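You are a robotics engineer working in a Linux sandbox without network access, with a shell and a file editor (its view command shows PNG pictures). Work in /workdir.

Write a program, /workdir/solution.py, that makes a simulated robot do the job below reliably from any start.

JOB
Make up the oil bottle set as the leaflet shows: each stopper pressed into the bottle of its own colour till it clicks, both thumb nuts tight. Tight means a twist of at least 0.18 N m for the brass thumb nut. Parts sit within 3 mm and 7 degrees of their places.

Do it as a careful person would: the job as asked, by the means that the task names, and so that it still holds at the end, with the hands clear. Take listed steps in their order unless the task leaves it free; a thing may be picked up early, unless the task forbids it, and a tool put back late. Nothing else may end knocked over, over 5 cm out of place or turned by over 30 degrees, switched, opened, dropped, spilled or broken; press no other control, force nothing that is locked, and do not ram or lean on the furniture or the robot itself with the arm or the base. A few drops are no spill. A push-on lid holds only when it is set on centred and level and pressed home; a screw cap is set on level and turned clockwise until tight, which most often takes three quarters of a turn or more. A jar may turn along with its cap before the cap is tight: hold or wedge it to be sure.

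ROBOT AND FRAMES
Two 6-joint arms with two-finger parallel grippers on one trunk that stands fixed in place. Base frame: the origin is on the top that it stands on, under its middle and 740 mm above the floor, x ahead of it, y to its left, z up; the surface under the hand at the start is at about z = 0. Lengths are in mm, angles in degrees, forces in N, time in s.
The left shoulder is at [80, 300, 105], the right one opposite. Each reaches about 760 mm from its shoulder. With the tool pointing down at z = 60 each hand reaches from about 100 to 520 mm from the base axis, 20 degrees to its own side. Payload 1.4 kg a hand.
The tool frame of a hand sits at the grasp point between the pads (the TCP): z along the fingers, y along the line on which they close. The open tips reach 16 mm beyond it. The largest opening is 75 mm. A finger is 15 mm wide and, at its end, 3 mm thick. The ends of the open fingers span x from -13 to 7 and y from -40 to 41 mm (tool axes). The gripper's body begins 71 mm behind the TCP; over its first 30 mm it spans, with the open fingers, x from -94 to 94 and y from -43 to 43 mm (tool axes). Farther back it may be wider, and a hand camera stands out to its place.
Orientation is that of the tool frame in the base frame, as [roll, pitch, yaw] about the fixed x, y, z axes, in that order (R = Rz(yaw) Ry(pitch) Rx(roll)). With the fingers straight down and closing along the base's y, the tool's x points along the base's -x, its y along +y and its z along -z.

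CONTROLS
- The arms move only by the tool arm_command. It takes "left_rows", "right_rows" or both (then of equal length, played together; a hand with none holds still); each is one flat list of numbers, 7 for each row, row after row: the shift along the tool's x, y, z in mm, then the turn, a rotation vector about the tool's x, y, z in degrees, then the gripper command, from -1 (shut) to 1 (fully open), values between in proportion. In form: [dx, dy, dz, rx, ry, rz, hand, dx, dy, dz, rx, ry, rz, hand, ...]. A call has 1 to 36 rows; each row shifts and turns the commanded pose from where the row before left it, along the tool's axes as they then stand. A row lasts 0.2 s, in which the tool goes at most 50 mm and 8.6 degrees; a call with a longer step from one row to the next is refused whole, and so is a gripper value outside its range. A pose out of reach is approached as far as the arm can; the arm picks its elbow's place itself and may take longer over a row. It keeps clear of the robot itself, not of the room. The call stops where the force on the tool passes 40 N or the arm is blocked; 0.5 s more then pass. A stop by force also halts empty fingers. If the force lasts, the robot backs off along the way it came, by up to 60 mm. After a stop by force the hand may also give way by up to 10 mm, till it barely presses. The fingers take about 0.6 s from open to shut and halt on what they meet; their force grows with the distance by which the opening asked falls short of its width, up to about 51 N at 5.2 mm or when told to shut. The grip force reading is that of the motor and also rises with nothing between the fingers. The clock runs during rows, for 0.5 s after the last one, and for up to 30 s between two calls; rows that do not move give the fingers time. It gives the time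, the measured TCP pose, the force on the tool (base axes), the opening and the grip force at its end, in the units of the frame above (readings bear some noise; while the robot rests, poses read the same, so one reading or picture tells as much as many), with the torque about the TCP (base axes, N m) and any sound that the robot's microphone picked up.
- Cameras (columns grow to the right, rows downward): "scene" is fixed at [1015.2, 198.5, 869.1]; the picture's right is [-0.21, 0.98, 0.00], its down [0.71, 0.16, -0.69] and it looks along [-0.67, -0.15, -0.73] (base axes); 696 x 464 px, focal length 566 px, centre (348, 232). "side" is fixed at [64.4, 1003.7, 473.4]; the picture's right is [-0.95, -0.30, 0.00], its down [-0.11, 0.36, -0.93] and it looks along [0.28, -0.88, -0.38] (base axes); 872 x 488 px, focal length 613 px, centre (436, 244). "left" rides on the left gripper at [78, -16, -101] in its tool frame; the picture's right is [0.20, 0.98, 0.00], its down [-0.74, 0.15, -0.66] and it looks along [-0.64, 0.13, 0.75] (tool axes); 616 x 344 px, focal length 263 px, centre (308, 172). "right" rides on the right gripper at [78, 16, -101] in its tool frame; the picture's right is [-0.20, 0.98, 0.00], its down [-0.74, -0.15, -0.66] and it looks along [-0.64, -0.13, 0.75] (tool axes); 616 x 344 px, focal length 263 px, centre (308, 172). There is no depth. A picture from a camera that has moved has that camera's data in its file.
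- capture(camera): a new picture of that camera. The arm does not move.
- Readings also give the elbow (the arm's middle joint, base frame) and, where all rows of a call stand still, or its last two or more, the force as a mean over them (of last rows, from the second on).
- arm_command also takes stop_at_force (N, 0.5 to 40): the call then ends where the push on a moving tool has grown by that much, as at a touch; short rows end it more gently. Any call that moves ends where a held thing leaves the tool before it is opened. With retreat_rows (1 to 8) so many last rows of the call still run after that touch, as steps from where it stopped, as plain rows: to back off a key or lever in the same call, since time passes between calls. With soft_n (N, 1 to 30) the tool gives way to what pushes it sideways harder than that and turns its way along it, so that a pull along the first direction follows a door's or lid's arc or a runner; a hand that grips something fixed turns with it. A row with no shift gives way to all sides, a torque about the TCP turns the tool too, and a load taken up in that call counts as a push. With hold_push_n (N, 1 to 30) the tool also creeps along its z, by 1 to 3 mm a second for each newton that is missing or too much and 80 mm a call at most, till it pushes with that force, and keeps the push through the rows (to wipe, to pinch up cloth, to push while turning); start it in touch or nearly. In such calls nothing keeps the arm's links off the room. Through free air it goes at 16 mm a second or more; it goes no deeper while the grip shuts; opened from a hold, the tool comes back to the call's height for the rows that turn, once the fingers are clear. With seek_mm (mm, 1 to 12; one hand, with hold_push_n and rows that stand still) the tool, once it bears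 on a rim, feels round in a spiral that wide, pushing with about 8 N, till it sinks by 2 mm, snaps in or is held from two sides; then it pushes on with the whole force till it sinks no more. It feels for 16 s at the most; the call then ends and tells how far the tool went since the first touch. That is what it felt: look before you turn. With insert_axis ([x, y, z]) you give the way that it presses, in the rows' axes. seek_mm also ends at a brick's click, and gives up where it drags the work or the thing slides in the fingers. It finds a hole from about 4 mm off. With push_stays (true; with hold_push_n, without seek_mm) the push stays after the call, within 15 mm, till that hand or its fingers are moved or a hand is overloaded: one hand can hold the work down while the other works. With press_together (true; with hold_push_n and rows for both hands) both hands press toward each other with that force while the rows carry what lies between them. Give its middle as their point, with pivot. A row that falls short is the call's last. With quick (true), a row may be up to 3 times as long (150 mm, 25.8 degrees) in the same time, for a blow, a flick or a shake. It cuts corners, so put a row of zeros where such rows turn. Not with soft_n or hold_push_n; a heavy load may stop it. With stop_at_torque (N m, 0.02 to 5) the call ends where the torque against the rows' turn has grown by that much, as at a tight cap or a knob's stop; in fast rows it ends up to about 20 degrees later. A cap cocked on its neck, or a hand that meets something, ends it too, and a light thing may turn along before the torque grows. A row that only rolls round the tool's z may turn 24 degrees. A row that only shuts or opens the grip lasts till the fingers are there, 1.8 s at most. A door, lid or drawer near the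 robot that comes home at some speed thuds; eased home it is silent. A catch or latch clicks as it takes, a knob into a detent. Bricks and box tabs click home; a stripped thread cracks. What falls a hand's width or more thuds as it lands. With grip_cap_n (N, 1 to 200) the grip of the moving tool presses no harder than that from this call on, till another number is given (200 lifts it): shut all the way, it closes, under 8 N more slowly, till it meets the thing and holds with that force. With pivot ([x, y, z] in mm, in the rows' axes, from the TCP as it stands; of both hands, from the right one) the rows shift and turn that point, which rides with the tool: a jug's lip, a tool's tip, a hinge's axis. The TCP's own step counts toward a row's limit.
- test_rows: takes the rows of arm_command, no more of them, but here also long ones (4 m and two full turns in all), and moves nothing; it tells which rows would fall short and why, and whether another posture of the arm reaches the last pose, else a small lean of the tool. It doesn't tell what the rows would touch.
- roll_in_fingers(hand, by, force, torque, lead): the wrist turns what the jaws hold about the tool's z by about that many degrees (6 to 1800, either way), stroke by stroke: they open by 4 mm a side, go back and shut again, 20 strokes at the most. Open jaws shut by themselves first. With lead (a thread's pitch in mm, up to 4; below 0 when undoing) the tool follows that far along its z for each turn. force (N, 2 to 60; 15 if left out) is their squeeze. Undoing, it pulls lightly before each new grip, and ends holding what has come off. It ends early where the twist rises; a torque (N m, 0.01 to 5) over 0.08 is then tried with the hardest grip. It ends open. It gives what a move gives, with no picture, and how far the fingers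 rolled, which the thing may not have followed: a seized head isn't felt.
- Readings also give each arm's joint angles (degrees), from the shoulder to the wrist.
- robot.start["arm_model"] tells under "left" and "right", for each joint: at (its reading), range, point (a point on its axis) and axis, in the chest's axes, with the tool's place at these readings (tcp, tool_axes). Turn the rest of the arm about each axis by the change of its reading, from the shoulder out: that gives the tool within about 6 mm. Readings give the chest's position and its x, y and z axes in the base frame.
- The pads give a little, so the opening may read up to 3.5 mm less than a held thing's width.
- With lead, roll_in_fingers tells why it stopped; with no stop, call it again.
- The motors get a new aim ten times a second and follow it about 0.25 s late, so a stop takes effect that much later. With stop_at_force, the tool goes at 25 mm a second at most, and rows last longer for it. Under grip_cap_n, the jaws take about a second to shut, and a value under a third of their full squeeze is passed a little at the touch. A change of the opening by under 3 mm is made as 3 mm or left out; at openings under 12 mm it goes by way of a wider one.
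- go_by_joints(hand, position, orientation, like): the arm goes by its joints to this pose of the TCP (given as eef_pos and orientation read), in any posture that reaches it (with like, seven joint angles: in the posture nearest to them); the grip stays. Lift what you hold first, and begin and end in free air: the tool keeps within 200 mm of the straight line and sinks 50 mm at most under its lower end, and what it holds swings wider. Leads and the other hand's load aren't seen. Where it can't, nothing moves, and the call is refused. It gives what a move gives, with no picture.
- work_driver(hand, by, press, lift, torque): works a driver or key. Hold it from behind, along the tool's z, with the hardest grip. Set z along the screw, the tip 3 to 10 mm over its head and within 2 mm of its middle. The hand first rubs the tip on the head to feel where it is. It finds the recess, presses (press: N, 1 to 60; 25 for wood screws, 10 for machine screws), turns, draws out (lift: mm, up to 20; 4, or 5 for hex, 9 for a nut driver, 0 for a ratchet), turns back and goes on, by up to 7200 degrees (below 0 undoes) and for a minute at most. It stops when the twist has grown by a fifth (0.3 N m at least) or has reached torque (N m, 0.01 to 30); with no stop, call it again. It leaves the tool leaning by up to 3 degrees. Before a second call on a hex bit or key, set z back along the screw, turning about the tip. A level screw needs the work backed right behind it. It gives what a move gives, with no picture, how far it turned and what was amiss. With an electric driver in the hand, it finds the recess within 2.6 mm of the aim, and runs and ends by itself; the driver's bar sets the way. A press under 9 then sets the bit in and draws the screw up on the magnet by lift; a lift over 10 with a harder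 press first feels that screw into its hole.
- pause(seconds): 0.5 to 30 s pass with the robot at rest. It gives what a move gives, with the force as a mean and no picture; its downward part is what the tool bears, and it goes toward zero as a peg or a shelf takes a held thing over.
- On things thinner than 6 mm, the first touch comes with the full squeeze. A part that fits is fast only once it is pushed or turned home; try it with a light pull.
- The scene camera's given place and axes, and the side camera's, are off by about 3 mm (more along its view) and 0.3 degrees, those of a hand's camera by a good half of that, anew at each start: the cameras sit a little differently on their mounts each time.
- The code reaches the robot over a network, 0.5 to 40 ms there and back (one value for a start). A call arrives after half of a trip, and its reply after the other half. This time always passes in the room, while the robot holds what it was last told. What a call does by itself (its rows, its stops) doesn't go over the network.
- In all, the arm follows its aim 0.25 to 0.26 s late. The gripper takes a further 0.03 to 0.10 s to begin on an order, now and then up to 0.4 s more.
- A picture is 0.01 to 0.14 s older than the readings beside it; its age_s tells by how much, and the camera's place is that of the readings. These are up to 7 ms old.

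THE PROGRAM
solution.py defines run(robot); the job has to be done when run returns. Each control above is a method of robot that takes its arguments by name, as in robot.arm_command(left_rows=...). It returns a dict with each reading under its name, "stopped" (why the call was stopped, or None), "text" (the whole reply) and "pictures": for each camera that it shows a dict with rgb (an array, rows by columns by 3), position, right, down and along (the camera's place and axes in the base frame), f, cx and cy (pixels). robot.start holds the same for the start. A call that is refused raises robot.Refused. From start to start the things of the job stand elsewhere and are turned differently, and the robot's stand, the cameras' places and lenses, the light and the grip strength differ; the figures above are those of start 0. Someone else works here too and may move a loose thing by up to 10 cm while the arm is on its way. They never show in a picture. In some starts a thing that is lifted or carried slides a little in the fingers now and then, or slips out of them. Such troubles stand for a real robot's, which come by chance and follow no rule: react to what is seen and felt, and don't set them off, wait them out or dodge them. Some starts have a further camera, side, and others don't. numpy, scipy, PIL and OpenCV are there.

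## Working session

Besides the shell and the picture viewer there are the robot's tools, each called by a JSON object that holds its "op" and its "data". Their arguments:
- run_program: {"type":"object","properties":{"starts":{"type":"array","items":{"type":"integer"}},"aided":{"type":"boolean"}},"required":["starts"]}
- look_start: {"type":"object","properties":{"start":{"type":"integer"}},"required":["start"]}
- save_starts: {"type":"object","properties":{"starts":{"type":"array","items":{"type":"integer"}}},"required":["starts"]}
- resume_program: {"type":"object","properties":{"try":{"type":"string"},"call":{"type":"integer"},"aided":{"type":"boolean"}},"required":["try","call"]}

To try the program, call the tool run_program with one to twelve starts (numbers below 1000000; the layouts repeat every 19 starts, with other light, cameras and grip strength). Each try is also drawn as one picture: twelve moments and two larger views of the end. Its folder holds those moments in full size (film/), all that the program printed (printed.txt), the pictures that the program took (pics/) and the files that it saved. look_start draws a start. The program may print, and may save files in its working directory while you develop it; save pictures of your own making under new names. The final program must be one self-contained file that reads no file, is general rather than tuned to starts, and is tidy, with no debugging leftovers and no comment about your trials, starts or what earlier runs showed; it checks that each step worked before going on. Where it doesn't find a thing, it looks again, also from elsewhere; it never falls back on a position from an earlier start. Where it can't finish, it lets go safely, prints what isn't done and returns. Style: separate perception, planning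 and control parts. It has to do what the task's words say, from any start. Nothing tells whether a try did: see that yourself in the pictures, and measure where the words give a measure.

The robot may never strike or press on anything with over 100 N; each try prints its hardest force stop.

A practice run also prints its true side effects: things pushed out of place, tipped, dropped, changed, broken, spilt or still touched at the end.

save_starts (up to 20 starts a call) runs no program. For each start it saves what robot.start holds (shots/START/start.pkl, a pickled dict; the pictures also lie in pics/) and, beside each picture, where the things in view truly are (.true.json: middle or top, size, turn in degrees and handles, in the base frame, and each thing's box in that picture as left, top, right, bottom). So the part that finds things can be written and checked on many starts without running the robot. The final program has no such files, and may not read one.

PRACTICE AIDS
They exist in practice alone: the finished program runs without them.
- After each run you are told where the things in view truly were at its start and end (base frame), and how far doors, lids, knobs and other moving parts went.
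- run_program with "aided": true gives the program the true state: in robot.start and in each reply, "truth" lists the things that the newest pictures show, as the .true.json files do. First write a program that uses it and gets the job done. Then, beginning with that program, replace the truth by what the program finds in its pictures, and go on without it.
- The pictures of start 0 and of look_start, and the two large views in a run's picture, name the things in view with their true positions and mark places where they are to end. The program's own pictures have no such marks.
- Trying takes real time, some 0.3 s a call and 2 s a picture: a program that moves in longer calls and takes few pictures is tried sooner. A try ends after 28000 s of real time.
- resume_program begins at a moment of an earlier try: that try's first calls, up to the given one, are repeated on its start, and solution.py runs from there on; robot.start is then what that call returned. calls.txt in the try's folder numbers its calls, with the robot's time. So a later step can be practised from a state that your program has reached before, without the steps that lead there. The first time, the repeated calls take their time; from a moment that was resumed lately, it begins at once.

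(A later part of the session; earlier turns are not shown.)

```bash
cd /workdir && cat src/c_arm.py src/d_belief.py
```

```text
# ======================================================================
# The arms' geometry
# ======================================================================
SIDES = {"left": 1, "right": -1}
JOINT_AXES = (2, 1, 1, 1, 0, 2)
JOINT_POINTS = np.array([[60, 0, 0], [80, 0, 105], [80, 0, 369.05], [325, 0, 429],
                         [325, 0, 355], [325, 0, 355]])
TOOL_AT_ZERO = frame(np.diag([-1.0, 1.0, -1.0]), (281, 0, 188.7))
JOINT_LOW = np.array([-148, -88, -62, -178, -88, -118]) * RAD
JOINT_HIGH = np.array([148, 118, 85, -2, 88, 118]) * RAD
STIFFNESS = np.array([80, 80, 80, 10, 10, 10])
LINK_MASSES = ((1, (80, 0, 240), 1.2), (2, (210, 0, 415), 1.0), (3, (335, 0, 400), 0.45),
               (4, (325, 0, 340), 0.4), (5, (320, 0, 270), 0.7))


def link_poses(side, joints):
    """How far each link is moved from its place at zero angles."""
    pose, poses = shift(y=300 * side), []
    for k, (axis, point) in enumerate(zip(JOINT_AXES, JOINT_POINTS)):
        step = turn(axis, joints[..., k])
        step[..., :3, 3] = point - step[..., :3, :3] @ point
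        pose = pose @ step
        poses.append(pose)
    return poses


def tool_pose(side, joints):
    return link_poses(side, joints)[-1] @ TOOL_AT_ZERO


def joints_for(side, pose):
    """The joint angles for a tool pose, whatever their ranges; NaN out of reach."""
    wrist = carry(pose @ inverse(TOOL_AT_ZERO), JOINT_POINTS[5]) - (60, 300 * side, 0)
    swing = np.arctan2(wrist[..., 1], wrist[..., 0])
    rest = (turn(2, -swing) @ pose @ inverse(TOOL_AT_ZERO))[..., :3, :3]
    pitch = np.arctan2(rest[..., 0, 2], rest[..., 2, 2])
    out = np.hypot(wrist[..., 0], wrist[..., 1]) + 74 * np.sin(pitch) - 20
    up = wrist[..., 2] + 74 * np.cos(pitch) - 105
    upper, fore = 264.05, np.hypot(245, 59.95)
    bend = (out ** 2 + up ** 2 - upper ** 2 - fore ** 2) / (2 * upper * fore)
    bend = np.arccos(np.where(np.abs(bend) < 1.02, bend, np.nan).clip(-1, 1))
    lift = np.arctan2(out, up) - np.arctan2(fore * np.sin(bend), upper + fore * np.cos(bend))
    elbow = bend - np.arctan2(245, 59.95)
    return np.stack([swing, lift, elbow, wrapped(pitch - lift - elbow + 1.5) - 1.5,
                     np.arcsin(np.clip(-rest[..., 1, 2], -1, 1)),
                     np.arctan2(rest[..., 1, 0], rest[..., 1, 1])], -1)


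def joint_room(joints):
    """The least distance of a joint from the end of its range, or of the wrist from the first
    joint's axis; far below zero out of reach."""
    room = np.minimum(joints - JOINT_LOW, JOINT_HIGH - joints).min(-1)
    lift, fore, pitch = np.moveaxis(np.cumsum(joints[..., 1:4], -1), -1, 0)
    out = 20 + 264 * np.sin(lift) + 245 * np.cos(fore) + 60 * np.sin(fore) - 74 * np.sin(pitch)
    return np.nan_to_num(np.minimum(room, (out - 45) / 300), nan=-9)


def joint_effects(side, joints):
    """The tool's step, in its own axes, for a turn of each joint."""
    links = link_poses(side, joints)
    back = inverse(links[-1] @ TOOL_AT_ZERO)
    return np.stack([adjoint(back @ link @ shift(*point))[:, axis]
                     for link, axis, point in zip(links, JOINT_AXES, JOINT_POINTS)], 1)


def weight_torques(side, joints):
    """The torque of the arm's own weight at each joint, in N m."""
    links = link_poses(side, joints)
    torques = np.zeros(joints.shape)
    total = moment = 0
    for k, place, mass in LINK_MASSES[::-1]:
        total, moment = total + mass, moment + mass * carry(links[k], place)
        lever = moment - total * carry(links[k], JOINT_POINTS[k])
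        axis = links[k][..., :3, JOINT_AXES[k]]
        torques[..., k] = 0.00981 * (axis[..., 1] * lever[..., 0] - axis[..., 0] * lever[..., 1])
    return torques


def giving_way(side, joints, force):
    """How far the soft joints give way to a force (N) on the tool."""
    links = link_poses(side, joints)
    tip = carry(links[-1], TOOL_AT_ZERO[:3, 3])
    return np.stack([dot(link[..., :3, axis], np.cross(tip - carry(link, point), force) / 1000)
                     for link, axis, point in zip(links, JOINT_AXES, JOINT_POINTS)], -1) / STIFFNESS


def finger_corners(opening, side):
    """The corners of one finger in the tool's axes."""
    return np.array([(x, side * (opening / 2 + y), z) for x, inner, outer, z in (
        (7, 0, 2.5, 12), (-5, 0, 2.5, 12), (7, 1, 6, -16), (-30, 1, 6, -16),
        (7, 3, 23, -54), (-62, 3, 23, -54), (7, 3, 23, -72), (-62, 3, 23, -72))
        for y in (inner, outer)])


def gripper_solids(opening):
    """What of the gripper blocks its own camera's view."""
    reach = max(opening / 2 + 23, 44)
    return [Solid(finger_corners(opening, -1)), Solid(finger_corners(opening, 1)),
            Solid(corners((-90, -reach, -90), (7, reach, -66)))]


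def chain_of_balls(start, end, count, radius):
    return np.c_[np.linspace(start, end, count), np.full(count, radius)]


LINK_BALLS = (
    (1, chain_of_balls((80, 0, 140), (80, 0, 369), 7, 48)),
    (2, np.vstack([chain_of_balls((100, 0, 400), (140, 0, 429), 2, 50),
                   chain_of_balls((180, 0, 429), (325, 0, 429), 5, 45)])),
    (3, np.array([(375, 0, 400, 40), (375, 0, 355, 42), (395, 0, 355, 42)])),
    (4, np.array([(325, 0, 355, 42)])))
LINK_COUNT = sum(len(balls) for _, balls in LINK_BALLS)


def foot_balls(side):
    return chain_of_balls((60, 300 * side, 25), (60, 300 * side, 105), 3, 42)


@functools.lru_cache(64)
def hand_balls(side, opening):
    """Balls (middle, radius) that cover a hand, in the tool's axes, with a little to spare."""
    balls = [chain_of_balls((-44, 0, -105), (-44, 0, -140), 3, 33), [(-82, 0, -95, 19)],
             chain_of_balls((-8, -4 * side, -132), (68, -15 * side, -116), 14, 5.5),
             [(82, -17 * side, -105, 26)]]
    balls += [chain_of_balls((-81, y, -76), (-3, y, -76), 5, 15) for y in (-32, -11, 11, 32)]
    for z, back, half, count in ((13.5, -4, 1.6, 4), (7, -8, 2.2, 4), (0, -13, 2.8, 5),
                                 (-8, -19, 3.4, 5), (-17, -25, 4.5, 5), (-28, -33, 7, 4),
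                                 (-41, -42, 10, 4), (-57, -85, 13, 6)):
        y = opening / 2 + half - 0.04 * z
        balls += [chain_of_balls((8 - half, s * y, z), (back, s * y, z), count, half) for s in (-1, 1)]
    return np.vstack(balls)


def arm_balls(side, joints, held):
    """The middles and radii of the balls over an arm's links and of those that its tool holds."""
    links = link_poses(side, joints)
    parts = [(links[k], balls) for k, balls in LINK_BALLS] + [(links[5] @ TOOL_AT_ZERO, held)]
    return (np.concatenate([carry(pose, balls[:, :3]) for pose, balls in parts], -2),
            np.concatenate([balls[:, 3] for _, balls in parts]))


def room_to_itself(side, joints, opening):
    """How far a hand stays from where the robot holds it off the arms' bases and its upper arm."""
    links, balls = link_poses(side, joints), hand_balls(side, opening)
    balls = balls[(balls[:, 3] > 6) | (balls[:, 2] > 10)]
    hand, radii = links[5] @ TOOL_AT_ZERO, balls[:, 3] - 12 * (balls[:, 0] > 80)
    bases = np.abs(np.abs(carry(hand, balls[:, :3]) - (60, 0, 0)) - (0, 300, 0)) - (36, 104, 60)
    upper = np.abs(carry(inverse(links[1]) @ hand, balls[:, :3]) - (80, 0, 235)) - (0, 0, 135)
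    return np.minimum(*[(np.linalg.norm(np.maximum(out, 0), axis=-1) - radii).min(-1) - margin
                        for out, margin in ((bases, 5), (upper, 49))])
# ======================================================================
# Perception: what is known about the arms, the cameras and the things
# ======================================================================
class Belief:
    """One Kalman filter over the errors of all poses."""

    def __init__(self):
        self.covariance = np.zeros((0, 0))
        self.nodes = []

    def enrol(self, node, covariance):
        start = len(self.covariance)
        self.covariance = block_diag(self.covariance, covariance)
        self.nodes.append(node)
        return slice(start, len(self.covariance))

    def between(self, first, second):
        """The second node's pose in the first's axes (None: the room's), and its derivative."""
        pose, change = second.locate()
        if first is None:
            return pose, change
        base, base_change = first.locate()
        pose = inverse(base) @ pose
        return pose, change - adjoint(inverse(pose)) @ base_change

    def expect(self, first, second):
        """The second node's pose in the first's axes, and its covariance."""
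        pose, change = self.between(first, second)
        return pose, change @ self.covariance @ change.T

    def observe(self, first, second, pose, information, pull=np.zeros(6)):
        """Takes in a measured pose of the second node in the first's axes.  A step x from
        that pose costs x information x / 2 - pull x."""
        total = np.zeros(len(self.covariance))
        for _ in range(3):
            now, change = self.between(first, second)
            shared = self.covariance @ change.T
            gain = shared @ np.linalg.inv(np.eye(6) + information @ change @ shared)
            step = gain @ (pull - information @ (step_between(pose, now) - change @ total)) - total
            total += step
            for node in self.nodes:
                node.correct(step[node.slot])
            if np.abs(change @ step)[:3].max() < 0.3 * RAD:
                break
        self.covariance -= gain @ information @ shared.T
        self.covariance = (self.covariance + self.covariance.T) / 2

    def loosen(self, node, covariance):
        self.covariance[node.slot, node.slot] += covariance

    def reset(self, node, parent, pose, covariance):
        node.parent, node.pose = parent, pose
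        self.covariance[node.slot] = self.covariance[:, node.slot] = 0
        self.loosen(node, covariance)

    def recast(self, node, change):
        """Moves a node's own axes by a pose."""
        node.pose, back = node.pose @ change, adjoint(inverse(change))
        self.covariance[node.slot] = back @ self.covariance[node.slot]
        self.covariance[:, node.slot] = self.covariance[:, node.slot] @ back.T
        node.freedom = back @ node.freedom @ back.T

    def hand_over(self, node, parent):
        """From now on the node rides on this parent."""
        node.pose, change = self.between(parent, node)
        node.parent = parent
        self.covariance[node.slot] = change @ self.covariance
        self.covariance[:, node.slot] = self.covariance @ change.T


class Node:
    """A pose in the filter.  It rides on its parent, or stands in the room."""

    def __init__(self, belief, parent, pose, covariance):
        self.belief, self.parent, self.pose = belief, parent, pose
        self.slot = belief.enrol(self, covariance)

    def locate(self):
        """The pose in the room, and its derivative by the filter's state."""
        if self.parent is None:
            pose, change = self.pose, np.zeros((6, len(self.belief.covariance)))
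        else:
            pose, change = self.parent.locate()
            pose, change = pose @ self.pose, adjoint(inverse(self.pose)) @ change
        change[:, self.slot] += np.eye(6)
        return pose, change

    def where(self):
        return self.pose if self.parent is None else self.parent.where() @ self.pose

    def correct(self, step):
        if step.any():
            self.pose = nudged(self.pose, step)


class Arm:
    """An arm's readings, and by how much its tool truly lies off them.

    The errors are, six of each: the joints' zeros, their sag under weight, their slack
    (which changes as they move), the base's pose and the tool's pose (which has slack too)."""

    ZERO = np.array([2.5, 1.5, 0.7, 1.8, 2.8, 1.8]) * RAD
    SAG = np.array([0, 0.09, 0.15, 0.3, 0.6, 0]) * RAD
    SLACK = np.r_[np.array([0.1, 0.1, 0.1, 0.15, 0.2, 0.25]) * RAD, [0.05 * RAD] * 3, [0.7] * 3]

    def __init__(self, belief, name, readings):
        self.belief, self.name, self.side = belief, name, SIDES[name]
        self.errors = np.r_[np.zeros(6), self.SAG, np.zeros(18)]
        self.slot = belief.enrol(self, block_diag(
            np.diag(np.r_[self.ZERO, 0.7 * self.SAG] ** 2), spread(0.35, 2.5),
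            np.diag(self.SLACK ** 2)))
        self.joints = self.memo = None
        self.read(readings)

    def read(self, readings):
        """Takes in new readings; the slack is the less known the farther the joints went."""
        value = {key[len(self.name) + 1:]: item for key, item in readings.items()
                 if key.startswith(self.name + "_")}
        joints = (np.array(value["joint angles"])[[0, 1, 3, 4, 5, 6]] - (0, 0, 90, 90, 90, 0)) * RAD
        joints *= (-self.side, 1, 1, 1, self.side, self.side)
        if self.joints is not None:
            way = np.linalg.norm(joints - self.joints) / RAD
            self.unsettle(way / 40 + min(way, 2) / 25)
        self.joints, self.memo = joints, None
        self.reading = frame(Rotation.from_euler("xyz", value["orientation"], degrees=True)
                             .as_matrix(), value["eef_pos"])
        self.opening, self.force = value["opening"], np.array(value["force"])
        self.torque = np.array(value["wrist_torque"])

    def unsettle(self, amount):
        kept = np.exp(-amount)
        slack = slice(self.slot.start + 18, self.slot.stop)
        self.errors[18:] *= kept
        self.belief.covariance[slack] *= kept
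        self.belief.covariance[:, slack] *= kept
        self.belief.covariance[slack, slack] += np.diag(self.SLACK ** 2) * (1 - kept ** 2)
        self.memo = None

    def strain(self, millimetres):
        """Allows for the links' giving way to a push by about so much."""
        tool = slice(self.slot.start + 24, self.slot.stop)
        self.belief.covariance[tool, tool] += level_spread(
            self.where(), millimetres / 6, np.array([0.5, 0.5, 1]) * millimetres)

    def bent(self, joints):
        """The true angles at these readings."""
        zero, sag, _, slack, _ = self.errors.reshape(5, 6)
        return joints + zero + sag * weight_torques(self.side, joints) + slack

    def base(self):
        return nudged(shift(300), self.errors[12:18]) @ shift(-300)

    def tool_at(self, joints):
        return nudged(self.base() @ tool_pose(self.side, self.bent(joints)), self.errors[24:])

    def joints_to(self, pose):
        """The readings at which the tool truly has this pose."""
        pose = inverse(self.base()) @ pose @ inverse(nudged(np.eye(4), self.errors[24:]))
        true = joints = joints_for(self.side, pose)
        for _ in range(2):
            known = np.nan_to_num(joints)
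            joints = true + known - self.bent(known)
        return joints

    def where(self):
        if self.memo is None:
            self.memo = (self.tool_at(self.joints) @ inverse(tool_pose(self.side, self.joints))
                         @ self.reading)
        return self.memo

    def locate(self):
        pose = self.where()
        effects = joint_effects(self.side, self.bent(self.joints))
        change = np.zeros((6, len(self.belief.covariance)))
        change[:, self.slot] = np.hstack([
            effects, effects * weight_torques(self.side, self.joints),
            adjoint(inverse(pose) @ shift(300)), effects, np.eye(6)])
        return pose, change

    def correct(self, step):
        self.errors += step
        self.memo = None
```

```bash
cd /workdir && cat src/e_vision.py
```

```text
# ======================================================================
# Perception: fitting a shape to a picture
# ======================================================================
def ramp(value, zero, one):
    return np.clip((value - zero) / (one - zero), 0, 1)


def likeness(tones, paint):
    """How much tones (lightness, redness, blueness) look like a paint, from 0 to 1."""
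    light, red, blue = cv2.split(cv2.GaussianBlur(tones, (0, 0), 1) if paint == "white" else tones)
    colour, hue = cv2.cartToPolar(red, -blue, angleInDegrees=True)
    tests = {
        "oak": ((colour, 0.2, 0.31), (hue, 32, 42), (hue, 78, 69), (light, -2, -1.4)),
        "beech": ((colour, 0.08, 0.16), (colour + 0.15 * light, 0.45, 0.3), (hue, 30, 42),
                  (hue, 78, 68)),
        "brass": ((colour + 0.5 * light.clip(0), 0.3, 0.5), (hue, 61, 69), (hue, 115, 100)),
        "pale": ((colour, 0.07, 0.14), (colour + 0.3 * light, 0.4, 0.3), (hue, 38, 48),
                 (hue, 85, 72), (light, -1.0, -0.4)),
        "dark": ((colour, 0.16, 0.28), (hue, 12, 24), (hue, 60, 51), (light, -0.1, -0.45)),
        "green": ((red, -0.06, -0.14), (blue, 0.02, -0.05)),
        "blue": ((blue - red, 0.15, 0.3), (blue, 0.03, 0.12)),
        "black": ((light, -0.5, -1.1), (red, -0.02, 0.07), (blue, -0.5, -0.3)),
        "white": ((red, 0.015, 0.04), (colour, 0.26, 0.16), (light, -1.0, -0.5)),
    }[paint]
    return np.min([ramp(*test) for test in tests], 0)


class Lens:
    """How a camera sees points that are given in its axes."""

    def __init__(self, data, blockers):
        self.focal, self.centre = data["f"], np.array([data["cx"], data["cy"]]) - 0.5
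        self.size = np.array(np.shape(data["rgb"])[1::-1])
        self.blockers, self.balls = blockers, np.zeros((0, 4))

    def project(self, points):
        return points[..., :2] / np.maximum(points[..., 2:], 10) * self.focal + self.centre

    def rays(self, pixels):
        pixels = np.asarray(pixels, float)
        return np.concatenate([(pixels - self.centre) / self.focal, 0 * pixels[..., :1] + 1], -1)

    def shows(self, points):
        """Which points, in the camera's axes, lie in the picture and not behind the robot."""
        shown = (points[:, 2] > 25) & (np.abs(self.project(points) - self.size / 2)
                                       < self.size / 2 - 4).all(1)
        for solid in self.blockers:
            shown[shown] = ~solid.hides(points[shown], np.zeros(3), 2.0)
        sight = unit(points[shown])
        along = sight @ self.balls[:, :3].T
        hit = dot(self.balls[:, :3], self.balls[:, :3]) - along ** 2 < self.balls[:, 3] ** 2
        shown[shown] = ~(hit & (along > 0) & (along < dot(sight, points[shown])[:, None])).any(1)
        return shown


class Picture(Lens):
    """A camera's picture, prepared for finding edges and paints."""

    def __init__(self, data, camera, blockers):
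        super().__init__(data, blockers)
        self.camera, self.maps = camera, {}
        self.rgb = np.asarray(data["rgb"], np.float32)
        self.channels = self.rgb @ np.float32([[1 / 3, 0.7, -0.5], [1 / 3, 0, 1], [1 / 3, -0.7, -0.5]])

    def is_far_from(self, thing):
        """Whether a pixel covers more than about a millimetre of a thing."""
        return np.linalg.norm(thing.middle() - self.camera.where()[:3, 3]) > 1.1 * self.focal

    def tones(self):
        """Each pixel's lightness, redness and blueness against those of the table."""
        if "tones" not in self.maps:
            logs = np.log(cv2.GaussianBlur(self.rgb, (0, 0), 0.6) + 10)
            tones = logs @ np.float32([[1 / 3, 1, 0], [1 / 3, -1, -1], [1 / 3, 0, 1]])
            pixels = np.mgrid[0:self.size[0]:6, 0:self.size[1]:6].reshape(2, -1).T
            pose = self.camera.where()
            rays = self.rays(pixels) @ pose[:3, :3].T
            ground = pose[:3, 3] - rays * pose[2, 3] / np.minimum(rays[:, 2:], -1e-3)
            bare = (np.abs(ground[:, :2] - (270, 50)) < (380, 650)).all(1)
            bare[bare] = self.shows(carry(inverse(pose), ground[bare]))
            self.maps["tones"] = tones - self.camera.table_tone(
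                tones[pixels[bare, 1], pixels[bare, 0]])
        return self.maps["tones"]

    def paint(self, name):
        """How much each pixel looks like a paint, from 0 to 1."""
        if name not in self.maps:
            self.maps[name] = likeness(self.tones(), name)
        return self.maps[name]

    def flow(self):
        """The edges' strength (up to 1) and direction, as twice their angle."""
        if "flow" not in self.maps:
            smooth = cv2.GaussianBlur(self.channels, (0, 0), 0.7)
            gx, gy = (cv2.Sobel(smooth, cv2.CV_32F, *way, scale=1 / 8) for way in ((1, 0), (0, 1)))
            xx, yy, xy = (cv2.transform(a * b, np.ones((1, 3))) for a, b in ((gx, gx), (gy, gy), (gx, gy)))
            norm = xx + yy + (1.5 + 0.03 * smooth[..., 0]) ** 2
            self.maps["flow"] = np.dstack([(xx - yy) / norm, 2 * xy / norm])
        return self.maps["flow"]

    def blurred(self, name, blur):
        if (name, blur) not in self.maps:
            image = self.flow() if name == "flow" else self.paint(name)
            self.maps[name, blur] = cv2.GaussianBlur(image, (0, 0), blur) if blur > 1 else image
        return self.maps[name, blur]


def sample(image, pixels):
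    """The image's values at an array of rows of pixels."""
    return cv2.remap(image, pixels.astype(np.float32), None, cv2.INTER_LINEAR,
                     borderMode=cv2.BORDER_REPLICATE)


def unhidden(points, things):
    """Which points, in a camera's axes, lie behind none of these things (kind, pose)."""
    free, sight = np.ones(len(points), bool), unit(points)
    for kind, pose in things:
        middle = carry(pose, kind.middle)
        along = sight @ middle
        near = free & (middle @ middle - along ** 2 < kind.size ** 2 / 4)
        near &= along - kind.size / 2 < dot(sight, points)
        if near.any():
            back = inverse(pose)
            own = carry(back, points[near])
            free[near] = ~np.any([solid.hides(own, back[:3, 3], 0.7) for solid in kind.shape.solids], 0)
    return free


def thinned(items, count):
    return items[np.linspace(0, len(items) - 1, min(count, len(items))).astype(int)]


class Contour:
    """The points on a shape's edges that a picture should show, at a pose in the camera's axes."""

    def __init__(self, picture, shape, pose, others=(), most=400):
        self.picture = picture
        eye = inverse(pose)[:3, 3]
        points, across, paints, outer = shape.outline(eye)

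        def exposed(keep):
            near = points[keep] + unit(eye - points[keep]) * 1.5
            return keep[~np.any([solid.hides(near, eye, -0.5) for solid in shape.solids], 0)]

        def in_view(keep):
            keep = keep[picture.shows(carry(pose, points[keep]))]
            return keep[unhidden(carry(pose, points[keep]), others)]

        whole = exposed(thinned(np.arange(len(points)), 2 * most))
        keep = in_view(whole)
        self.share = len(keep) / max(len(whole), 1)
        if 5 < len(keep) < most / 4 and len(points) > 2 * most > 500:
            keep = exposed(in_view(np.arange(len(points))))
        keep = thinned(keep, most)
        self.points, self.across = points[keep], across[keep]
        self.paints, self.outer = paints[keep], outer[keep]

    def __len__(self):
        return np.count_nonzero(self.paints != FAINT)

    def absorb(self, other, pose):
        """Adds the points of another contour, which has this pose in the first one's axes."""
        self.points = np.vstack([self.points, carry(pose, other.points)])
        self.across = np.vstack([self.across, other.across @ pose[:3, :3].T])
        self.paints, self.outer = np.r_[self.paints, other.paints], np.r_[self.outer, other.outer]

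    def drawn(self, pose, pick=slice(None)):
        """The pixels of the points and the edges' normals there, at one pose or at many."""
        across = self.across[pick] @ np.swapaxes(pose[..., :2, :3], -1, -2)
        return self.picture.project(carry(pose, self.points[pick])), unit(across)

    def slopes(self, pose):
        """How far each pixel moves, in its two axes, for a step of the pose."""
        seen = carry(pose, self.points)
        lens = np.zeros((len(seen), 2, 3))
        lens[:, 0, 0] = lens[:, 1, 1] = 1
        lens[:, :, 2] = -seen[:, :2] / seen[:, 2:]
        lens = lens * (self.picture.focal / seen[:, 2, None, None]) @ pose[:3, :3]
        return np.concatenate([np.cross(self.points[:, None], lens), lens], 2)

    def scores(self, poses, blur, most=90):
        """How well the edges and paints agree with the picture at each pose."""
        pick = thinned(np.flatnonzero(self.paints != FAINT), most)
        pixels, normals = self.drawn(poses, pick)
        flow = sample(self.picture.blurred("flow", blur), pixels)
        nx, ny = normals[..., 0], normals[..., 1]
        score = (flow[..., 0] * (nx * nx - ny * ny) + flow[..., 1] * 2 * nx * ny) * blur ** 0.6
        for paint in set(self.paints[pick]) - {CREASE}:
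            image, mine = self.picture.blurred(PAINTS[paint], blur), self.paints[pick] == paint
            aside = normals[:, mine] * (0.8 + blur * 0.7)
            score[:, mine] += 0.7 * (sample(image, pixels[:, mine] - aside) - 0.6
                                     * self.outer[pick][mine] * sample(image, pixels[:, mine] + aside))
        return score.mean(1)

    def offsets(self, pose, reach):
        """How far along its normal each point's nearest edge lies, and how clear that is."""
        pixels, normals = self.drawn(pose)
        steps = np.arange(-reach - 1.5, reach + 1.51, 0.5)
        line = pixels[:, None] + normals[:, None] * steps[:, None]
        along = normals[:, None, ::-1] * (1, -1)
        values = sum(sample(self.picture.channels, line + along * k) for k in (-1, 0, 1)) / 3
        rise = np.linalg.norm(values[:, 4:] + values[:, 3:-1] - values[:, 1:-3] - values[:, :-4],
                              axis=2) / 2
        clear = (rise / (0.04 * values[:, 2:-2, 0] + 2.5))[:, 1:-1]
        steps = steps[3:-3]
        clear = (clear > 0.8) * clear ** 2 / (clear ** 2 + 4)
        clear *= (rise[:, 1:-1] >= rise[:, :-2]) & (rise[:, 1:-1] > rise[:, 2:])
        best = (clear * np.exp(-(steps / reach) ** 2 * 1.4)).argmax(1)
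        rows = np.arange(len(best))
        before, peak, after = (rise[rows, best + k] for k in range(3))
        fine = 0.25 * (before - after) / np.minimum(before - 2 * peak + after, -1e-6)
        return steps[best] + np.clip(fine, -0.5, 0.5), clear[rows, best]


def root_of(covariance):
    values, vectors = np.linalg.eigh(covariance)
    return vectors * np.sqrt(np.maximum(values, 0))


def search(contour, pose, covariance, effort=1200):
    """The best-scoring pose within the uncertainty about a pose, coarse to fine; and its score."""
    root = root_of(covariance)
    moves = contour.slopes(pose) @ root
    sizes, ways = np.linalg.eigh(np.einsum("nai,naj->ij", moves, moves) / len(moves))
    sizes, root = np.sqrt(np.maximum(sizes, 1e-9)), root @ ways
    blur = 1
    while blur < 16 and np.prod(np.maximum(1, 2.2 * sizes / blur)) > effort:
        blur *= 2
    random = np.random.default_rng(0)
    count = int(np.clip(3 * np.prod(np.maximum(1, 2.2 * sizes / blur)), 40, effort))
    tries = random.normal(size=(count, 6)) * 1.35 * (sizes > 0.3 * blur)
    tries[0] = 0
    for blur in [b for b in (16, 8, 4, 2, 1) if b <= blur] + [1]:
        steps = tries @ root.T
        poses = pose @ frame(rot(steps[:, :3]), steps[:, 3:])
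        scores = contour.scores(poses, blur)
        best = np.argsort(0.006 * dot(tries, tries) - scores)[:8]
        found = poses[best[0]], scores[best[0]]
        jitter = random.normal(size=(effort // 50, 8, 6)) * np.minimum(0.7, 0.6 * blur / sizes)
        jitter[0] = 0
        tries = (tries[best] + jitter).reshape(-1, 6)
    return found


class Fit:
    """A contour's pose, drawn onto the picture's edges from a start, under a prior.

    Blur and shading make a silhouette look a little too wide or too narrow, which is not to be
    taken for nearness; so its swelling, in pixels, is fitted along."""

    def __init__(self, contour, start, prior, covariance, reaches=(3, 2.5, 2)):
        self.contour, self.pose = contour, start
        scale = contour.picture.focal / np.linalg.norm(carry(start, contour.points.mean(0)))
        swelling = P['s0'] ** 2 + (P['s1'] * scale) ** 2
        doubt = block_diag(covariance, swelling)
        for reach in reaches:
            offsets, clear = contour.offsets(self.pose, reach)
            pixels, normals = contour.drawn(self.pose)
            slopes = np.c_[np.einsum("na,nai->ni", normals, contour.slopes(self.pose)), contour.outer]
            self.length = len(np.unique((pixels / 3).astype(int), axis=0))
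            trust = np.sqrt(P['trust'] * self.length) / len(pixels) / (0.25 * reach) ** 2
            away, step = np.r_[step_between(self.pose, prior), 0], np.zeros(7)
            for _ in range(4):
                weights = trust * clear / (1 + ((offsets - slopes @ step) / (0.25 * reach)) ** 2)
                information, pull = (slopes.T * weights) @ slopes, (slopes.T * weights) @ offsets
                step = away + doubt @ np.linalg.solve(np.eye(7) + information @ doubt,
                                                      pull - information @ away)
            self.pose = nudged(self.pose, step[:6])
        share = information[:6, 6] / (information[6, 6] + 1 / swelling)
        self.information = information[:6, :6] - np.outer(share, information[6, :6])
        self.pull = pull[:6] - share * pull[6] - self.information @ step[:6]
        matches = (np.abs(offsets - slopes @ step) < 0.9) * np.minimum(2.5 * clear, 1)
        self.matched = matches[contour.paints != FAINT].mean()
        away = step_between(self.pose, prior)
        self.surprise = away @ np.linalg.solve(covariance + spread(0.1, 0.2), away)

    def painted(self):
        """How much of what lies just inside the contour has the right paint."""
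        contour = self.contour
        pixels, normals = contour.drawn(self.pose)
        inside = [sample(contour.picture.paint(PAINTS[paint]),
                         (pixels - 1.5 * normals)[None, contour.paints == paint])[0]
                  for paint in set(contour.paints) - {CREASE, FAINT}]
        return min([part.mean() for part in inside if len(part) > 0.2 * len(contour)], default=0)

    def measurement(self):
        """The pose, information and pull for the filter, less what the shapes may be off."""
        soften = np.linalg.inv(np.eye(6) + self.information @ spread(*P['soft']))
        return self.pose, soften @ self.information, soften @ self.pull


class Camera(Node):
    """A camera that is fixed in the room or rides on an arm."""

    def __init__(self, belief, data, arm=None):
        axes = np.array([data["right"], data["down"], data["along"]]).T
        pose = frame(Rotation.from_matrix(axes).as_matrix(), data["position"])
        if arm:
            super().__init__(belief, arm, inverse(arm.reading) @ pose, spread(0.2, 1.8))
        else:
            super().__init__(belief, None, pose, spread(0.35, (3, 3, 6)))
        self.data, self.tones = data, []

    def blockers(self, opening):
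        back = inverse(self.pose)
        return [Solid(carry(back, solid.points)) for solid in gripper_solids(opening)]

    def lens(self, opening=None):
        return Lens(self.data, self.blockers(opening) if self.parent else [])

    def develop(self, data):
        return Picture(data, self, self.blockers(self.parent.opening) if self.parent else [])

    def table_tone(self, tones):
        """The table's tone in a picture, from pixels that look at it or at things on it."""
        usual = np.median(self.tones, 0) if self.tones else np.zeros(3)
        grey = tones[np.abs(tones[:, 1:] - usual[1:]).max(1) < (0.08 if self.tones else 0.22)]
        if len(grey) > 150:
            self.tones.append(np.r_[np.percentile(grey[:, 0], 60), np.median(grey[:, 1:], 0)])
            return np.float32(self.tones[-1])
        return np.float32(usual if self.tones else (4.8, 0, 0))
```

```bash
cd /workdir && cat src/f_world.py
```

```text
# ======================================================================
# Perception: finding and following the things
# ======================================================================
TABLE_LOW, TABLE_HIGH = np.array([-80, -760]), np.array([680, 760])
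GROUND = np.mgrid[-60:681:20, -680:681:20, 8:9].reshape(3, -1).T
MAST = chain_of_balls((0, 0, 20), (0, 0, 700), 22, 32) + np.outer(np.arange(22) < 3, (0, 0, 0, 24))


class Thing(Node):
    """A thing on the table.  Its freedom is the covariance of the way that it can be nudged,
    its leeway how many times that a seat or the fingers allow.  Its fumbles are the arms that
    failed at it, each with the pose of its tool."""

    def __init__(self, belief, name):
        super().__init__(belief, None, np.eye(4), np.zeros((6, 6)))
        self.name, self.kind = name, KINDS[name]
        self.found, self.met, self.credit, self.leeway = False, False, 0.0, 0
        self.freedom, self.fumbles = np.zeros((6, 6)), []

    def middle(self):
        return carry(self.where(), self.kind.middle)

    def carriers(self):
        """The things that it rests on or in, from the lowest up."""
        return self.parent.carriers() + [self.parent] if isinstance(self.parent, Thing) else []

    def points(self):
        """Some points all over it, in the room."""
        return carry(self.where(), (3 * self.kind.bounds + self.kind.middle) / 4)

    def telling(self, covariance):
        """A covariance without the spin that doesn't show on a round thing."""
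        shows = np.array([1, 1, self.kind.turns < 24, 1, 1, 1])
        return covariance * np.outer(shows, shows)

    def put(self, parent, pose, covariance, freedom, leeway=10):
        self.belief.reset(self, parent, pose, self.telling(covariance))
        self.found = self.met = True
        self.credit, self.freedom, self.leeway = 1.0, self.telling(freedom), leeway


def level_spread(pose, degrees, millimetres):
    """A covariance in a pose's axes, from standard deviations along those of the room."""
    back = adjoint(frame(pose[:3, :3].T))
    return back @ spread(np.array(degrees), np.array(millimetres)) @ back.T


def sliding(pose, degrees=1.0, millimetres=1.0):
    return level_spread(pose, (0, 0, degrees), (millimetres, millimetres, 0))


def about(point, covariance, pose):
    """A covariance of steps about a point in the tool's axes, in the axes of a held thing."""
    change = adjoint(inverse(pose) @ shift(*point))
    return change @ covariance @ change.T


class World:
    """The robot's picture of its table."""

    def __init__(self, robot):
        self.robot, self.belief = robot, Belief()
        self.arms = {name: Arm(self.belief, name, robot.start) for name in SIDES}
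        self.cameras = {name: Camera(self.belief, data, self.arms.get(name))
                        for name, data in robot.start["pictures"].items()}
        names = ["caddy", "rack", "rest", "block", "leaflet", "pale divider", "dark divider", "handle",
                 *[colour + " bottle" for colour in COLOURS], *["collar"] * 4, *["nut"] * 2,
                 *[colour + " stopper" for colour in COLOURS]]
        self.things = [Thing(self.belief, name) for name in names]
        self.pictures_taken, self.picture, self.blanks = 0, None, []
        self.coverage = np.zeros(len(GROUND))

    def __getitem__(self, name):
        return self.named(name)[0]

    def named(self, name):
        return [thing for thing in self.things if thing.name == name]

    def known(self):
        return [thing for thing in self.things
                if thing.found and all(carrier.found for carrier in thing.carriers())]

    def riders(self, thing):
        return [other for other in self.things if other.found and thing in other.carriers()]

    def read(self, readings):
        for arm in self.arms.values():
            arm.read(readings)

    def fence(self):
        """The corners of the ground that the arms stay over."""
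        places = np.array([(580, -400), (0, 600)] + [thing.middle()[:2] for thing in self.known()
                                                     if thing.name != "leaflet"])
        return (-220, places[:, 1].min() - 130), places.max(0) + (70, 150)

    def robot_balls(self, arm, joints=None):
        middles, radii = arm_balls(arm.side, arm.bent(arm.joints if joints is None else joints),
                                   hand_balls(arm.side, round(arm.opening)))
        return np.c_[middles, radii]

    def photograph(self, name):
        camera = self.cameras[name]
        picture = camera.develop(self.robot.capture(camera=name)["pictures"][name])
        balls = np.vstack([MAST] + [self.robot_balls(arm)[:LINK_COUNT - 4 if arm is camera.parent else None]
                                    for arm in self.arms.values()])
        picture.balls = np.c_[carry(inverse(camera.where()), balls[:, :3]), 0.85 * balls[:, 3]]
        self.pictures_taken += 1
        return picture

    def faces(self, name, thing):
        """Whether a thing lies within a camera's picture."""
        camera = self.cameras[name]
        return Lens(camera.data, []).shows(carry(inverse(camera.where()), thing.points())).any()

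    def scenery(self, picture, but=()):
        """The kinds of the known things and their poses in a picture's axes."""
        back = inverse(picture.camera.where())
        return [(thing.kind, back @ thing.where()) for thing in self.known() if thing not in but]

    def register(self, picture):
        """Brings a poorly known camera pose near the truth by all known things at once."""
        pose, covariance = self.belief.expect(None, picture.camera)
        if np.trace(covariance[:3, :3]) < (0.9 * RAD) ** 2:
            return
        seen = self.scenery(picture)
        whole = Contour(picture, KINDS["nut"].shape, shift(z=-100))
        for thing, (kind, place) in zip(self.known(), seen):
            others = [other for other in seen if other[1] is not place]
            whole.absorb(Contour(picture, kind.shape, place, others, int(kind.size / 2)), place)
        if len(whole) > 80:
            found, score = search(whole, np.eye(4), covariance, 3000)
            fit = Fit(whole, found, np.eye(4), covariance, (5, 4, 3))
            if score > 0.35:
                step = step_between(fit.pose, np.eye(4))
                rough = fit.information / 30
                self.belief.observe(None, picture.camera, nudged(pose, step), rough)

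    def follow(self, picture, thing, nudges=(0, 3)):
        """Fits a known thing to a picture, if need be allowing that it was nudged by some mm.
        Gives the fit where it is seen, False where it is missing, None without a good view."""
        pose, covariance = self.belief.expect(picture.camera, thing)
        riders = self.riders(thing)
        still = self.scenery(picture, [thing, *riders])

        def contour_at(place):
            change = place @ inverse(thing.where())
            others = still + [(rider.kind, change @ rider.where()) for rider in riders]
            return Contour(picture, thing.kind.shape, place, others)

        contour = contour_at(pose)
        close = len(contour) and np.linalg.norm(carry(pose, contour.points), axis=1).min() < 170
        if len(contour) < 20 or contour.share < 0.12 and not (close and thing.name == "caddy"):
            return None
        if contour.share < 0.12:
            nudges = (0, 2)
        if thing.parent is not None:
            leeway = 0 if picture.is_far_from(thing) else thing.leeway
            nudges = sorted({min(nudge, leeway) for nudge in nudges})
        theories = [(0, nudge) for nudge in nudges]
        if thing.kind.turns == 4 and not thing.carriers():
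            theories += [(spin, nudges[-1] / 2) for spin in (15, -15, 30, -30, 45)]
        best, merit = None, 0.5
        for spin, nudge in theories:
            prior = pose @ turn(2, spin * RAD)
            extra = thing.freedom * nudge ** 2 + spread((0, 0, 7 if spin else 0), 0)
            drawn = contour_at(prior) if spin else contour
            if len(drawn) < 20:
                continue
            start = search(drawn, prior, covariance + extra, 1200 + int(60 * nudge))[0]
            if np.abs(drawn.drawn(start)[0] - drawn.drawn(prior)[0]).max() > 4:
                drawn = contour_at(start)
            if len(drawn) < 20:
                continue
            fit = Fit(drawn, start, prior, covariance + extra)
            worth = fit.matched - 0.006 * fit.surprise - 0.06 * np.log1p(nudge) - 0.07 * bool(spin)
            worth -= P['jump'] * bool(nudge and (thing.parent or contour.share < 0.3))
            if worth > merit and fit.length > 8 + nudge and fit.painted() > 0.15:
                best, merit = (fit, spin, extra), worth
            if merit > 0.78 - P['jump'] * bool(thing.parent):
                break
        if best is None:
            return False if contour.share > 0.45 else None
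        fit, spin, extra = best
        if spin:
            self.belief.recast(thing, turn(2, spin * RAD))
        self.belief.loosen(thing, extra + thing.freedom * 0.003)
        self.belief.observe(picture.camera, thing, *fit.measurement())
        return fit

    def look(self, name, *focus, extras=2, nudges=(0, 3)):
        """Takes a picture and follows these things in it, after some large ones that steady
        the camera's pose.  Gives what `follow` says of each."""
        picture = self.photograph(name)
        self.register(picture)
        back, sizes = inverse(picture.camera.where()), {}
        for thing in self.known():
            points = carry(back @ thing.where(), (thing.kind.bounds + thing.kind.middle) / 2)
            if thing not in focus and thing.parent is None and thing.name != "leaflet":
                sizes[thing] = picture.shows(points).mean() * thing.kind.size / np.linalg.norm(points[0])
        for thing in sorted(sizes, key=sizes.get, reverse=True)[:extras]:
            if sizes[thing] > 0.1:
                self.follow(picture, thing, (0,))
        self.picture, fits = picture, {}
        for thing in focus:
            base = fits.get((thing.carriers() or [None])[0], True)
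            trusted = base or base is None and not picture.is_far_from(thing)
            fits[thing] = self.follow(picture, thing, nudges) if trusted else None
        return list(fits.values())

    def guesses(self, picture, kind, shape, rest, near):
        """Poses, in the room, at which a kind of thing roughly matches a picture; best first."""
        camera, (mark, paint) = picture.camera.where(), kind.mark
        blur = 2 if kind.size < 100 else 4
        pixels = np.argwhere(picture.blurred(paint, blur)[::blur + 1, ::blur + 1].T > 0.2) * (blur + 1)
        rays = picture.rays(pixels) @ camera[:3, :3].T
        mark = carry(rest, mark)
        places = camera[:3, 3] + rays * (mark[2] - camera[2, 3]) / np.minimum(rays[:, 2:], -1e-3)
        far = TABLE_HIGH + (150 if kind is KINDS["leaflet"] else 0, 0)
        keep = ((places[:, :2] > TABLE_LOW) & (places[:, :2] < far)).all(1)
        if near is not None:
            keep &= np.linalg.norm(places[:, :2] - near[:2], axis=1) < near[2]
        back, others = inverse(camera), self.scenery(picture)
        keep[keep] = picture.shows(carry(back, places[keep]))
        keep[keep] = unhidden(carry(back, places[keep]), others)
        places, tiles = places[keep], pixels[keep] // (24 * blur) @ (1, 100)
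        upright = rest[2, 2] > 0.99
        yaws = np.arange(0, 360 / kind.turns if upright else 360, 30 if blur == 2 else 12) * RAD
        if kind is KINDS["leaflet"]:
            yaws = np.arange(-126, -50, 6) * RAD
        found = []
        for tile in np.unique(tiles):
            best = (0.15, None)
            for yaw in yaws:
                poses = moved(turn(2, yaw) @ moved(rest, -mark), places[tiles == tile])
                contour = Contour(picture, shape, back @ poses[len(poses) // 2], most=50)
                if contour.share > 0.3:
                    scores = contour.scores(back @ poses, blur) * contour.share ** 0.3
                    best = max(best, (scores.max(), poses[scores.argmax()]), key=lambda item: item[0])
            if best[1] is not None:
                found.append(best)
        return [pose for _, pose in sorted(found, key=lambda item: -item[0])]

    def find(self, picture, name, near=None):
        """Looks over a picture, or near a place (x, y, radius), for the missing things of a name."""
        missing, kind = [thing for thing in self.named(name) if not thing.found], KINDS[name]
        if not missing:
            return
        camera, doubt = self.belief.expect(None, picture.camera)
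        shape, fits = kind.shape if missing[0].met else kind.loaded, []
        riders = [(rider.kind, inverse(missing[0].where()) @ rider.where())
                  for rider in self.riders(missing[0])]
        for rest in kind.rests:
            for guess in self.guesses(picture, kind, shape, rest, near)[:len(missing) + 3]:
                pose = inverse(camera) @ guess
                back = adjoint(inverse(pose))
                wide = sliding(guess, 10 if kind.size < 100 else 5, 6) + back @ doubt @ back.T
                start = search(Contour(picture, shape, pose), pose, wide)[0]
                others = self.scenery(picture) + [(rider, start @ place) for rider, place in riders]
                contour = Contour(picture, shape, start, others)
                if len(contour) > 20 and contour.share > (0.2 if riders else 0.35):
                    fit = Fit(contour, start, pose, wide)
                    score = contour.scores(fit.pose[None], 1)[0]
                    if fit.matched > 0.6 and fit.painted() > 0.35 and score > 0.5 and fit.length > 10:
                        fits.append((score * contour.share ** 0.3, guess, fit))
        for _, guess, fit in sorted(fits, key=lambda item: -item[0]):
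            place = camera @ fit.pose
            refuted = fit.pose[2, 3] > 400 and any(
                blank == name and np.linalg.norm(place[:2, 3] - at[:2]) < 18 for blank, at in self.blanks)
            if missing and not refuted and self.is_vacant(kind, place):
                missing.sort(key=lambda thing: np.linalg.norm(thing.middle() - place[:3, 3]))
                self.admit(missing.pop(0), guess, picture, fit)

    def is_vacant(self, kind, pose):
        points = carry(pose, np.vstack([kind.middles, (kind.bounds + kind.middle) / 2]))
        return all(thing.kind.distance(carry(inverse(thing.where()), points)).min() > -1
                   for thing in self.known()) and np.hypot(*pose[:2, 3]) > 60

    def admit(self, thing, guess, picture, fit):
        """Takes a thing that was found, and what it carries, into the filter."""
        lying, before, met = guess[2, 2] < 0.99, thing.where(), thing.met
        doubt = level_spread(guess, P['ly'] if lying else 0.05, P['lz'] if lying else 0.05)
        thing.put(None, guess, sliding(guess, 30, 50) + doubt, sliding(guess, 50 / thing.kind.size))
        self.belief.observe(picture.camera, thing, *fit.measurement())
        if met and thing.kind.turns == 2 and dot(before[:3, 0], thing.pose[:3, 0]) < 0:
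            self.belief.recast(thing, turn(2, np.pi))
        for name, at in () if met else thing.kind.carries:
            self[name].put(thing, shift(*at), spread((1.5, 0.1, 0.4), (0.8, 0.6, 0.2)),
                           spread((1, 0.1, 0.3), (1, 0.5, 0.1)))

    def lose(self, thing):
        """Notes that a thing isn't where it was taken to be; it stays an obstacle on the table."""
        fallen = thing.parent is not None
        self.belief.hand_over(thing, None)
        thing.found = False
        if fallen:
            thing.pose = moved(thing.pose, -UP * carry(thing.pose, thing.kind.bounds)[:, 2].min())
        self.coverage *= ramp(np.linalg.norm(GROUND - thing.middle(), axis=1), 120, 400)

    def note_grasp(self, arm, thing, hold):
        """Notes that the fingers centre a thing and turn it square to them as they shut."""
        before = self.belief.between(arm, thing)[0]
        spins = thing.kind.turns > 2 and abs(hold[2, 1]) < 0.5
        if spins:
            hold = turn(2, yaw_of(inverse(before) @ inverse(hold))) @ hold
        step = step_between(np.eye(4), before @ hold) * (0, 1, 0, 1, 0, 1)
        pose = nudged(np.eye(4), step) @ inverse(hold)
        doubt = about((0, 0, 6), spread(P['gr'], P['gt']), pose)
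        freedom = spread((0.2, P['fr'], 0.2), (P['fi'], 0.1, P['fi']))
        for way in arm.where()[2, :3], pose[:3, 2]:
            freedom[3:, 3:] += P['fg'] * np.outer(*[way * (1, 0, 1)] * 2)
        thing.put(arm, pose, doubt + spread((0, 0, 3 * spins), 0), about((0, 0, 6), freedom, pose))

    def note_touch(self, arm):
        """Allows for what gives way when an arm bears down on something."""
        arm.strain(1.5)

    def note_inside(self, thing, seat):
        """Notes that a held thing is within its play of a seat, sideways."""
        pose = self.belief.between(seat.support, thing)[0]
        pose[:2, 3] = seat.pose[:2, 3]
        self.belief.observe(seat.support, thing, pose,
                            np.diag([0, 0, 0, 1, 1, 0]) / (0.3 + 0.7 * seat.play) ** 2)

    def note_release(self, thing, seat, spin):
        """Notes that a thing lies in a seat, turned so about its own z."""
        pose = seat.pose @ spin
        loose = sliding(pose, 60 * seat.play / thing.kind.size, seat.play)
        tipping = level_spread(pose, (0.3, 0.3, 0), (0.3, 0.3, 0.6))
        if seat.support is None:
            self.belief.hand_over(thing, None)
            change = step_between(pose, thing.pose)
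            turned = np.arctan2(dot(change[:3], pose[2, :3]), 1)
            pose = frame(turn(2, turned)[:3, :3] @ pose[:3, :3], (*thing.pose[:2, 3], pose[2, 3]))
            thing.put(None, pose, loose + tipping * 0.1, sliding(pose, 50 / thing.kind.size))
        else:
            thing.put(seat.support, pose, loose + tipping * P['tip'], loose + P['tipf'] * tipping, P['lee'])

    def note_turn(self, nut, seat, angle):
        """Notes that a nut was turned down its thread."""
        left = nut.pose[2, 3] - seat.pose[2, 3] + THREAD_LENGTH
        nut.pose = nut.pose @ shift(z=-np.clip(left, 0, THREAD_PITCH * angle / (2 * np.pi)))
        self.belief.loosen(nut, spread(0, (0, 0, 0.3)))

    def judge(self, thing, fit):
        """Keeps count of how often a thing was seen and missed, and gives it up if need be."""
        if fit is not None:
            thing.credit = min(thing.credit + 1, 3) if fit else thing.credit - 1.2
        if thing.credit < 0:
            self.lose(thing)

    def recheck(self, picture, thing, fit):
        """Looks afresh for a thing on the table that a near picture doesn't show as expected."""
        if fit is None or thing.parent is not None or fit and fit.matched > 0.75:
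            return bool(fit)
        thing.found = False
        self.find(picture, thing.name, (*thing.middle()[:2], 25 if fit else 140))
        if not thing.found and not fit:
            self.blanks.append((thing.name, thing.where()[:3, 3]))
            self.lose(thing)
        thing.found |= bool(fit)
        return thing.found

    def inspect(self, name):
        """Takes a picture, checks all known things in it and looks for the missing ones."""
        self.look(name, extras=3)
        picture, fits = self.picture, {}
        for thing in self.known():
            if all(fits.get(carrier) for carrier in thing.carriers()[:1]):
                fits[thing] = self.follow(picture, thing, (0, 3, 12, 45)[:4 if thing.kind.size > 150 else 2])
                if thing.parent is None:
                    self.judge(thing, fits[thing])
        for thing in {thing.name: thing for thing in self.things}.values():
            if thing.met or thing.name not in ("pale divider", "dark divider", "handle"):
                self.find(picture, thing.name)
        seen = carry(inverse(picture.camera.where()), GROUND)
        sharpness = np.minimum(picture.focal / np.linalg.norm(seen, axis=1), 1) ** 2
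        self.coverage += sharpness * (picture.shows(seen) & unhidden(seen, self.scenery(picture)))
        return picture

    def unseen_place(self):
        """The middle of the part of the table where missing things most likely lie."""
        likely = np.exp(-((np.abs(GROUND[:, :2] - (340, 0)) / (330, 600)) ** 4).sum(1))
        for thing in self.things:
            if thing.met and not thing.found:
                likely += 8 * np.exp(-(np.linalg.norm((GROUND - thing.middle())[:, :2], axis=1) / 90) ** 2)
        for thing in self.known():
            likely *= thing.kind.distance(carry(inverse(thing.where()), GROUND)) > 4
        likely *= np.exp(-4 * self.coverage) * (np.hypot(GROUND[:, 0], GROUND[:, 1]) > 60)
        nearness = np.exp(-(cdist(GROUND, GROUND) / 90) ** 2)
        weights = likely * nearness[(nearness @ likely).argmax()]
        return GROUND[np.argsort(-weights)[:14]]

    def label_votes(self, picture):
        """Above zero if the picture shows the caddy's label along its -y, below zero if along +y."""
        caddy, votes = self["caddy"], 0.0
        pose = self.belief.between(picture.camera, caddy)[0]
        others = self.scenery(picture, [caddy])
        for side in (-1, 1):
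            redness = []
            for xs in ((-15, -9, -3, 3, 9, 15), (-46, -40, -34, 34, 40, 46)):
                points = carry(pose, [(x, 68.5 * side, z) for x in xs for z in (23, 26, 29)])
                facing = dot(unit(points), pose[:3, 1] * side) < -0.2
                points = points[facing & picture.shows(points) & unhidden(points, others)]
                if len(points) > 5:
                    tones = sample(picture.tones(), picture.project(points)[None])[0]
                    redness.append(np.median(tones[:, 1] + 0.5 * tones[:, 2]))
            if len(redness) == 2:
                votes -= side * np.clip((redness[0] - redness[1] - 0.2) / 0.15, -1, 1)
        return votes
```

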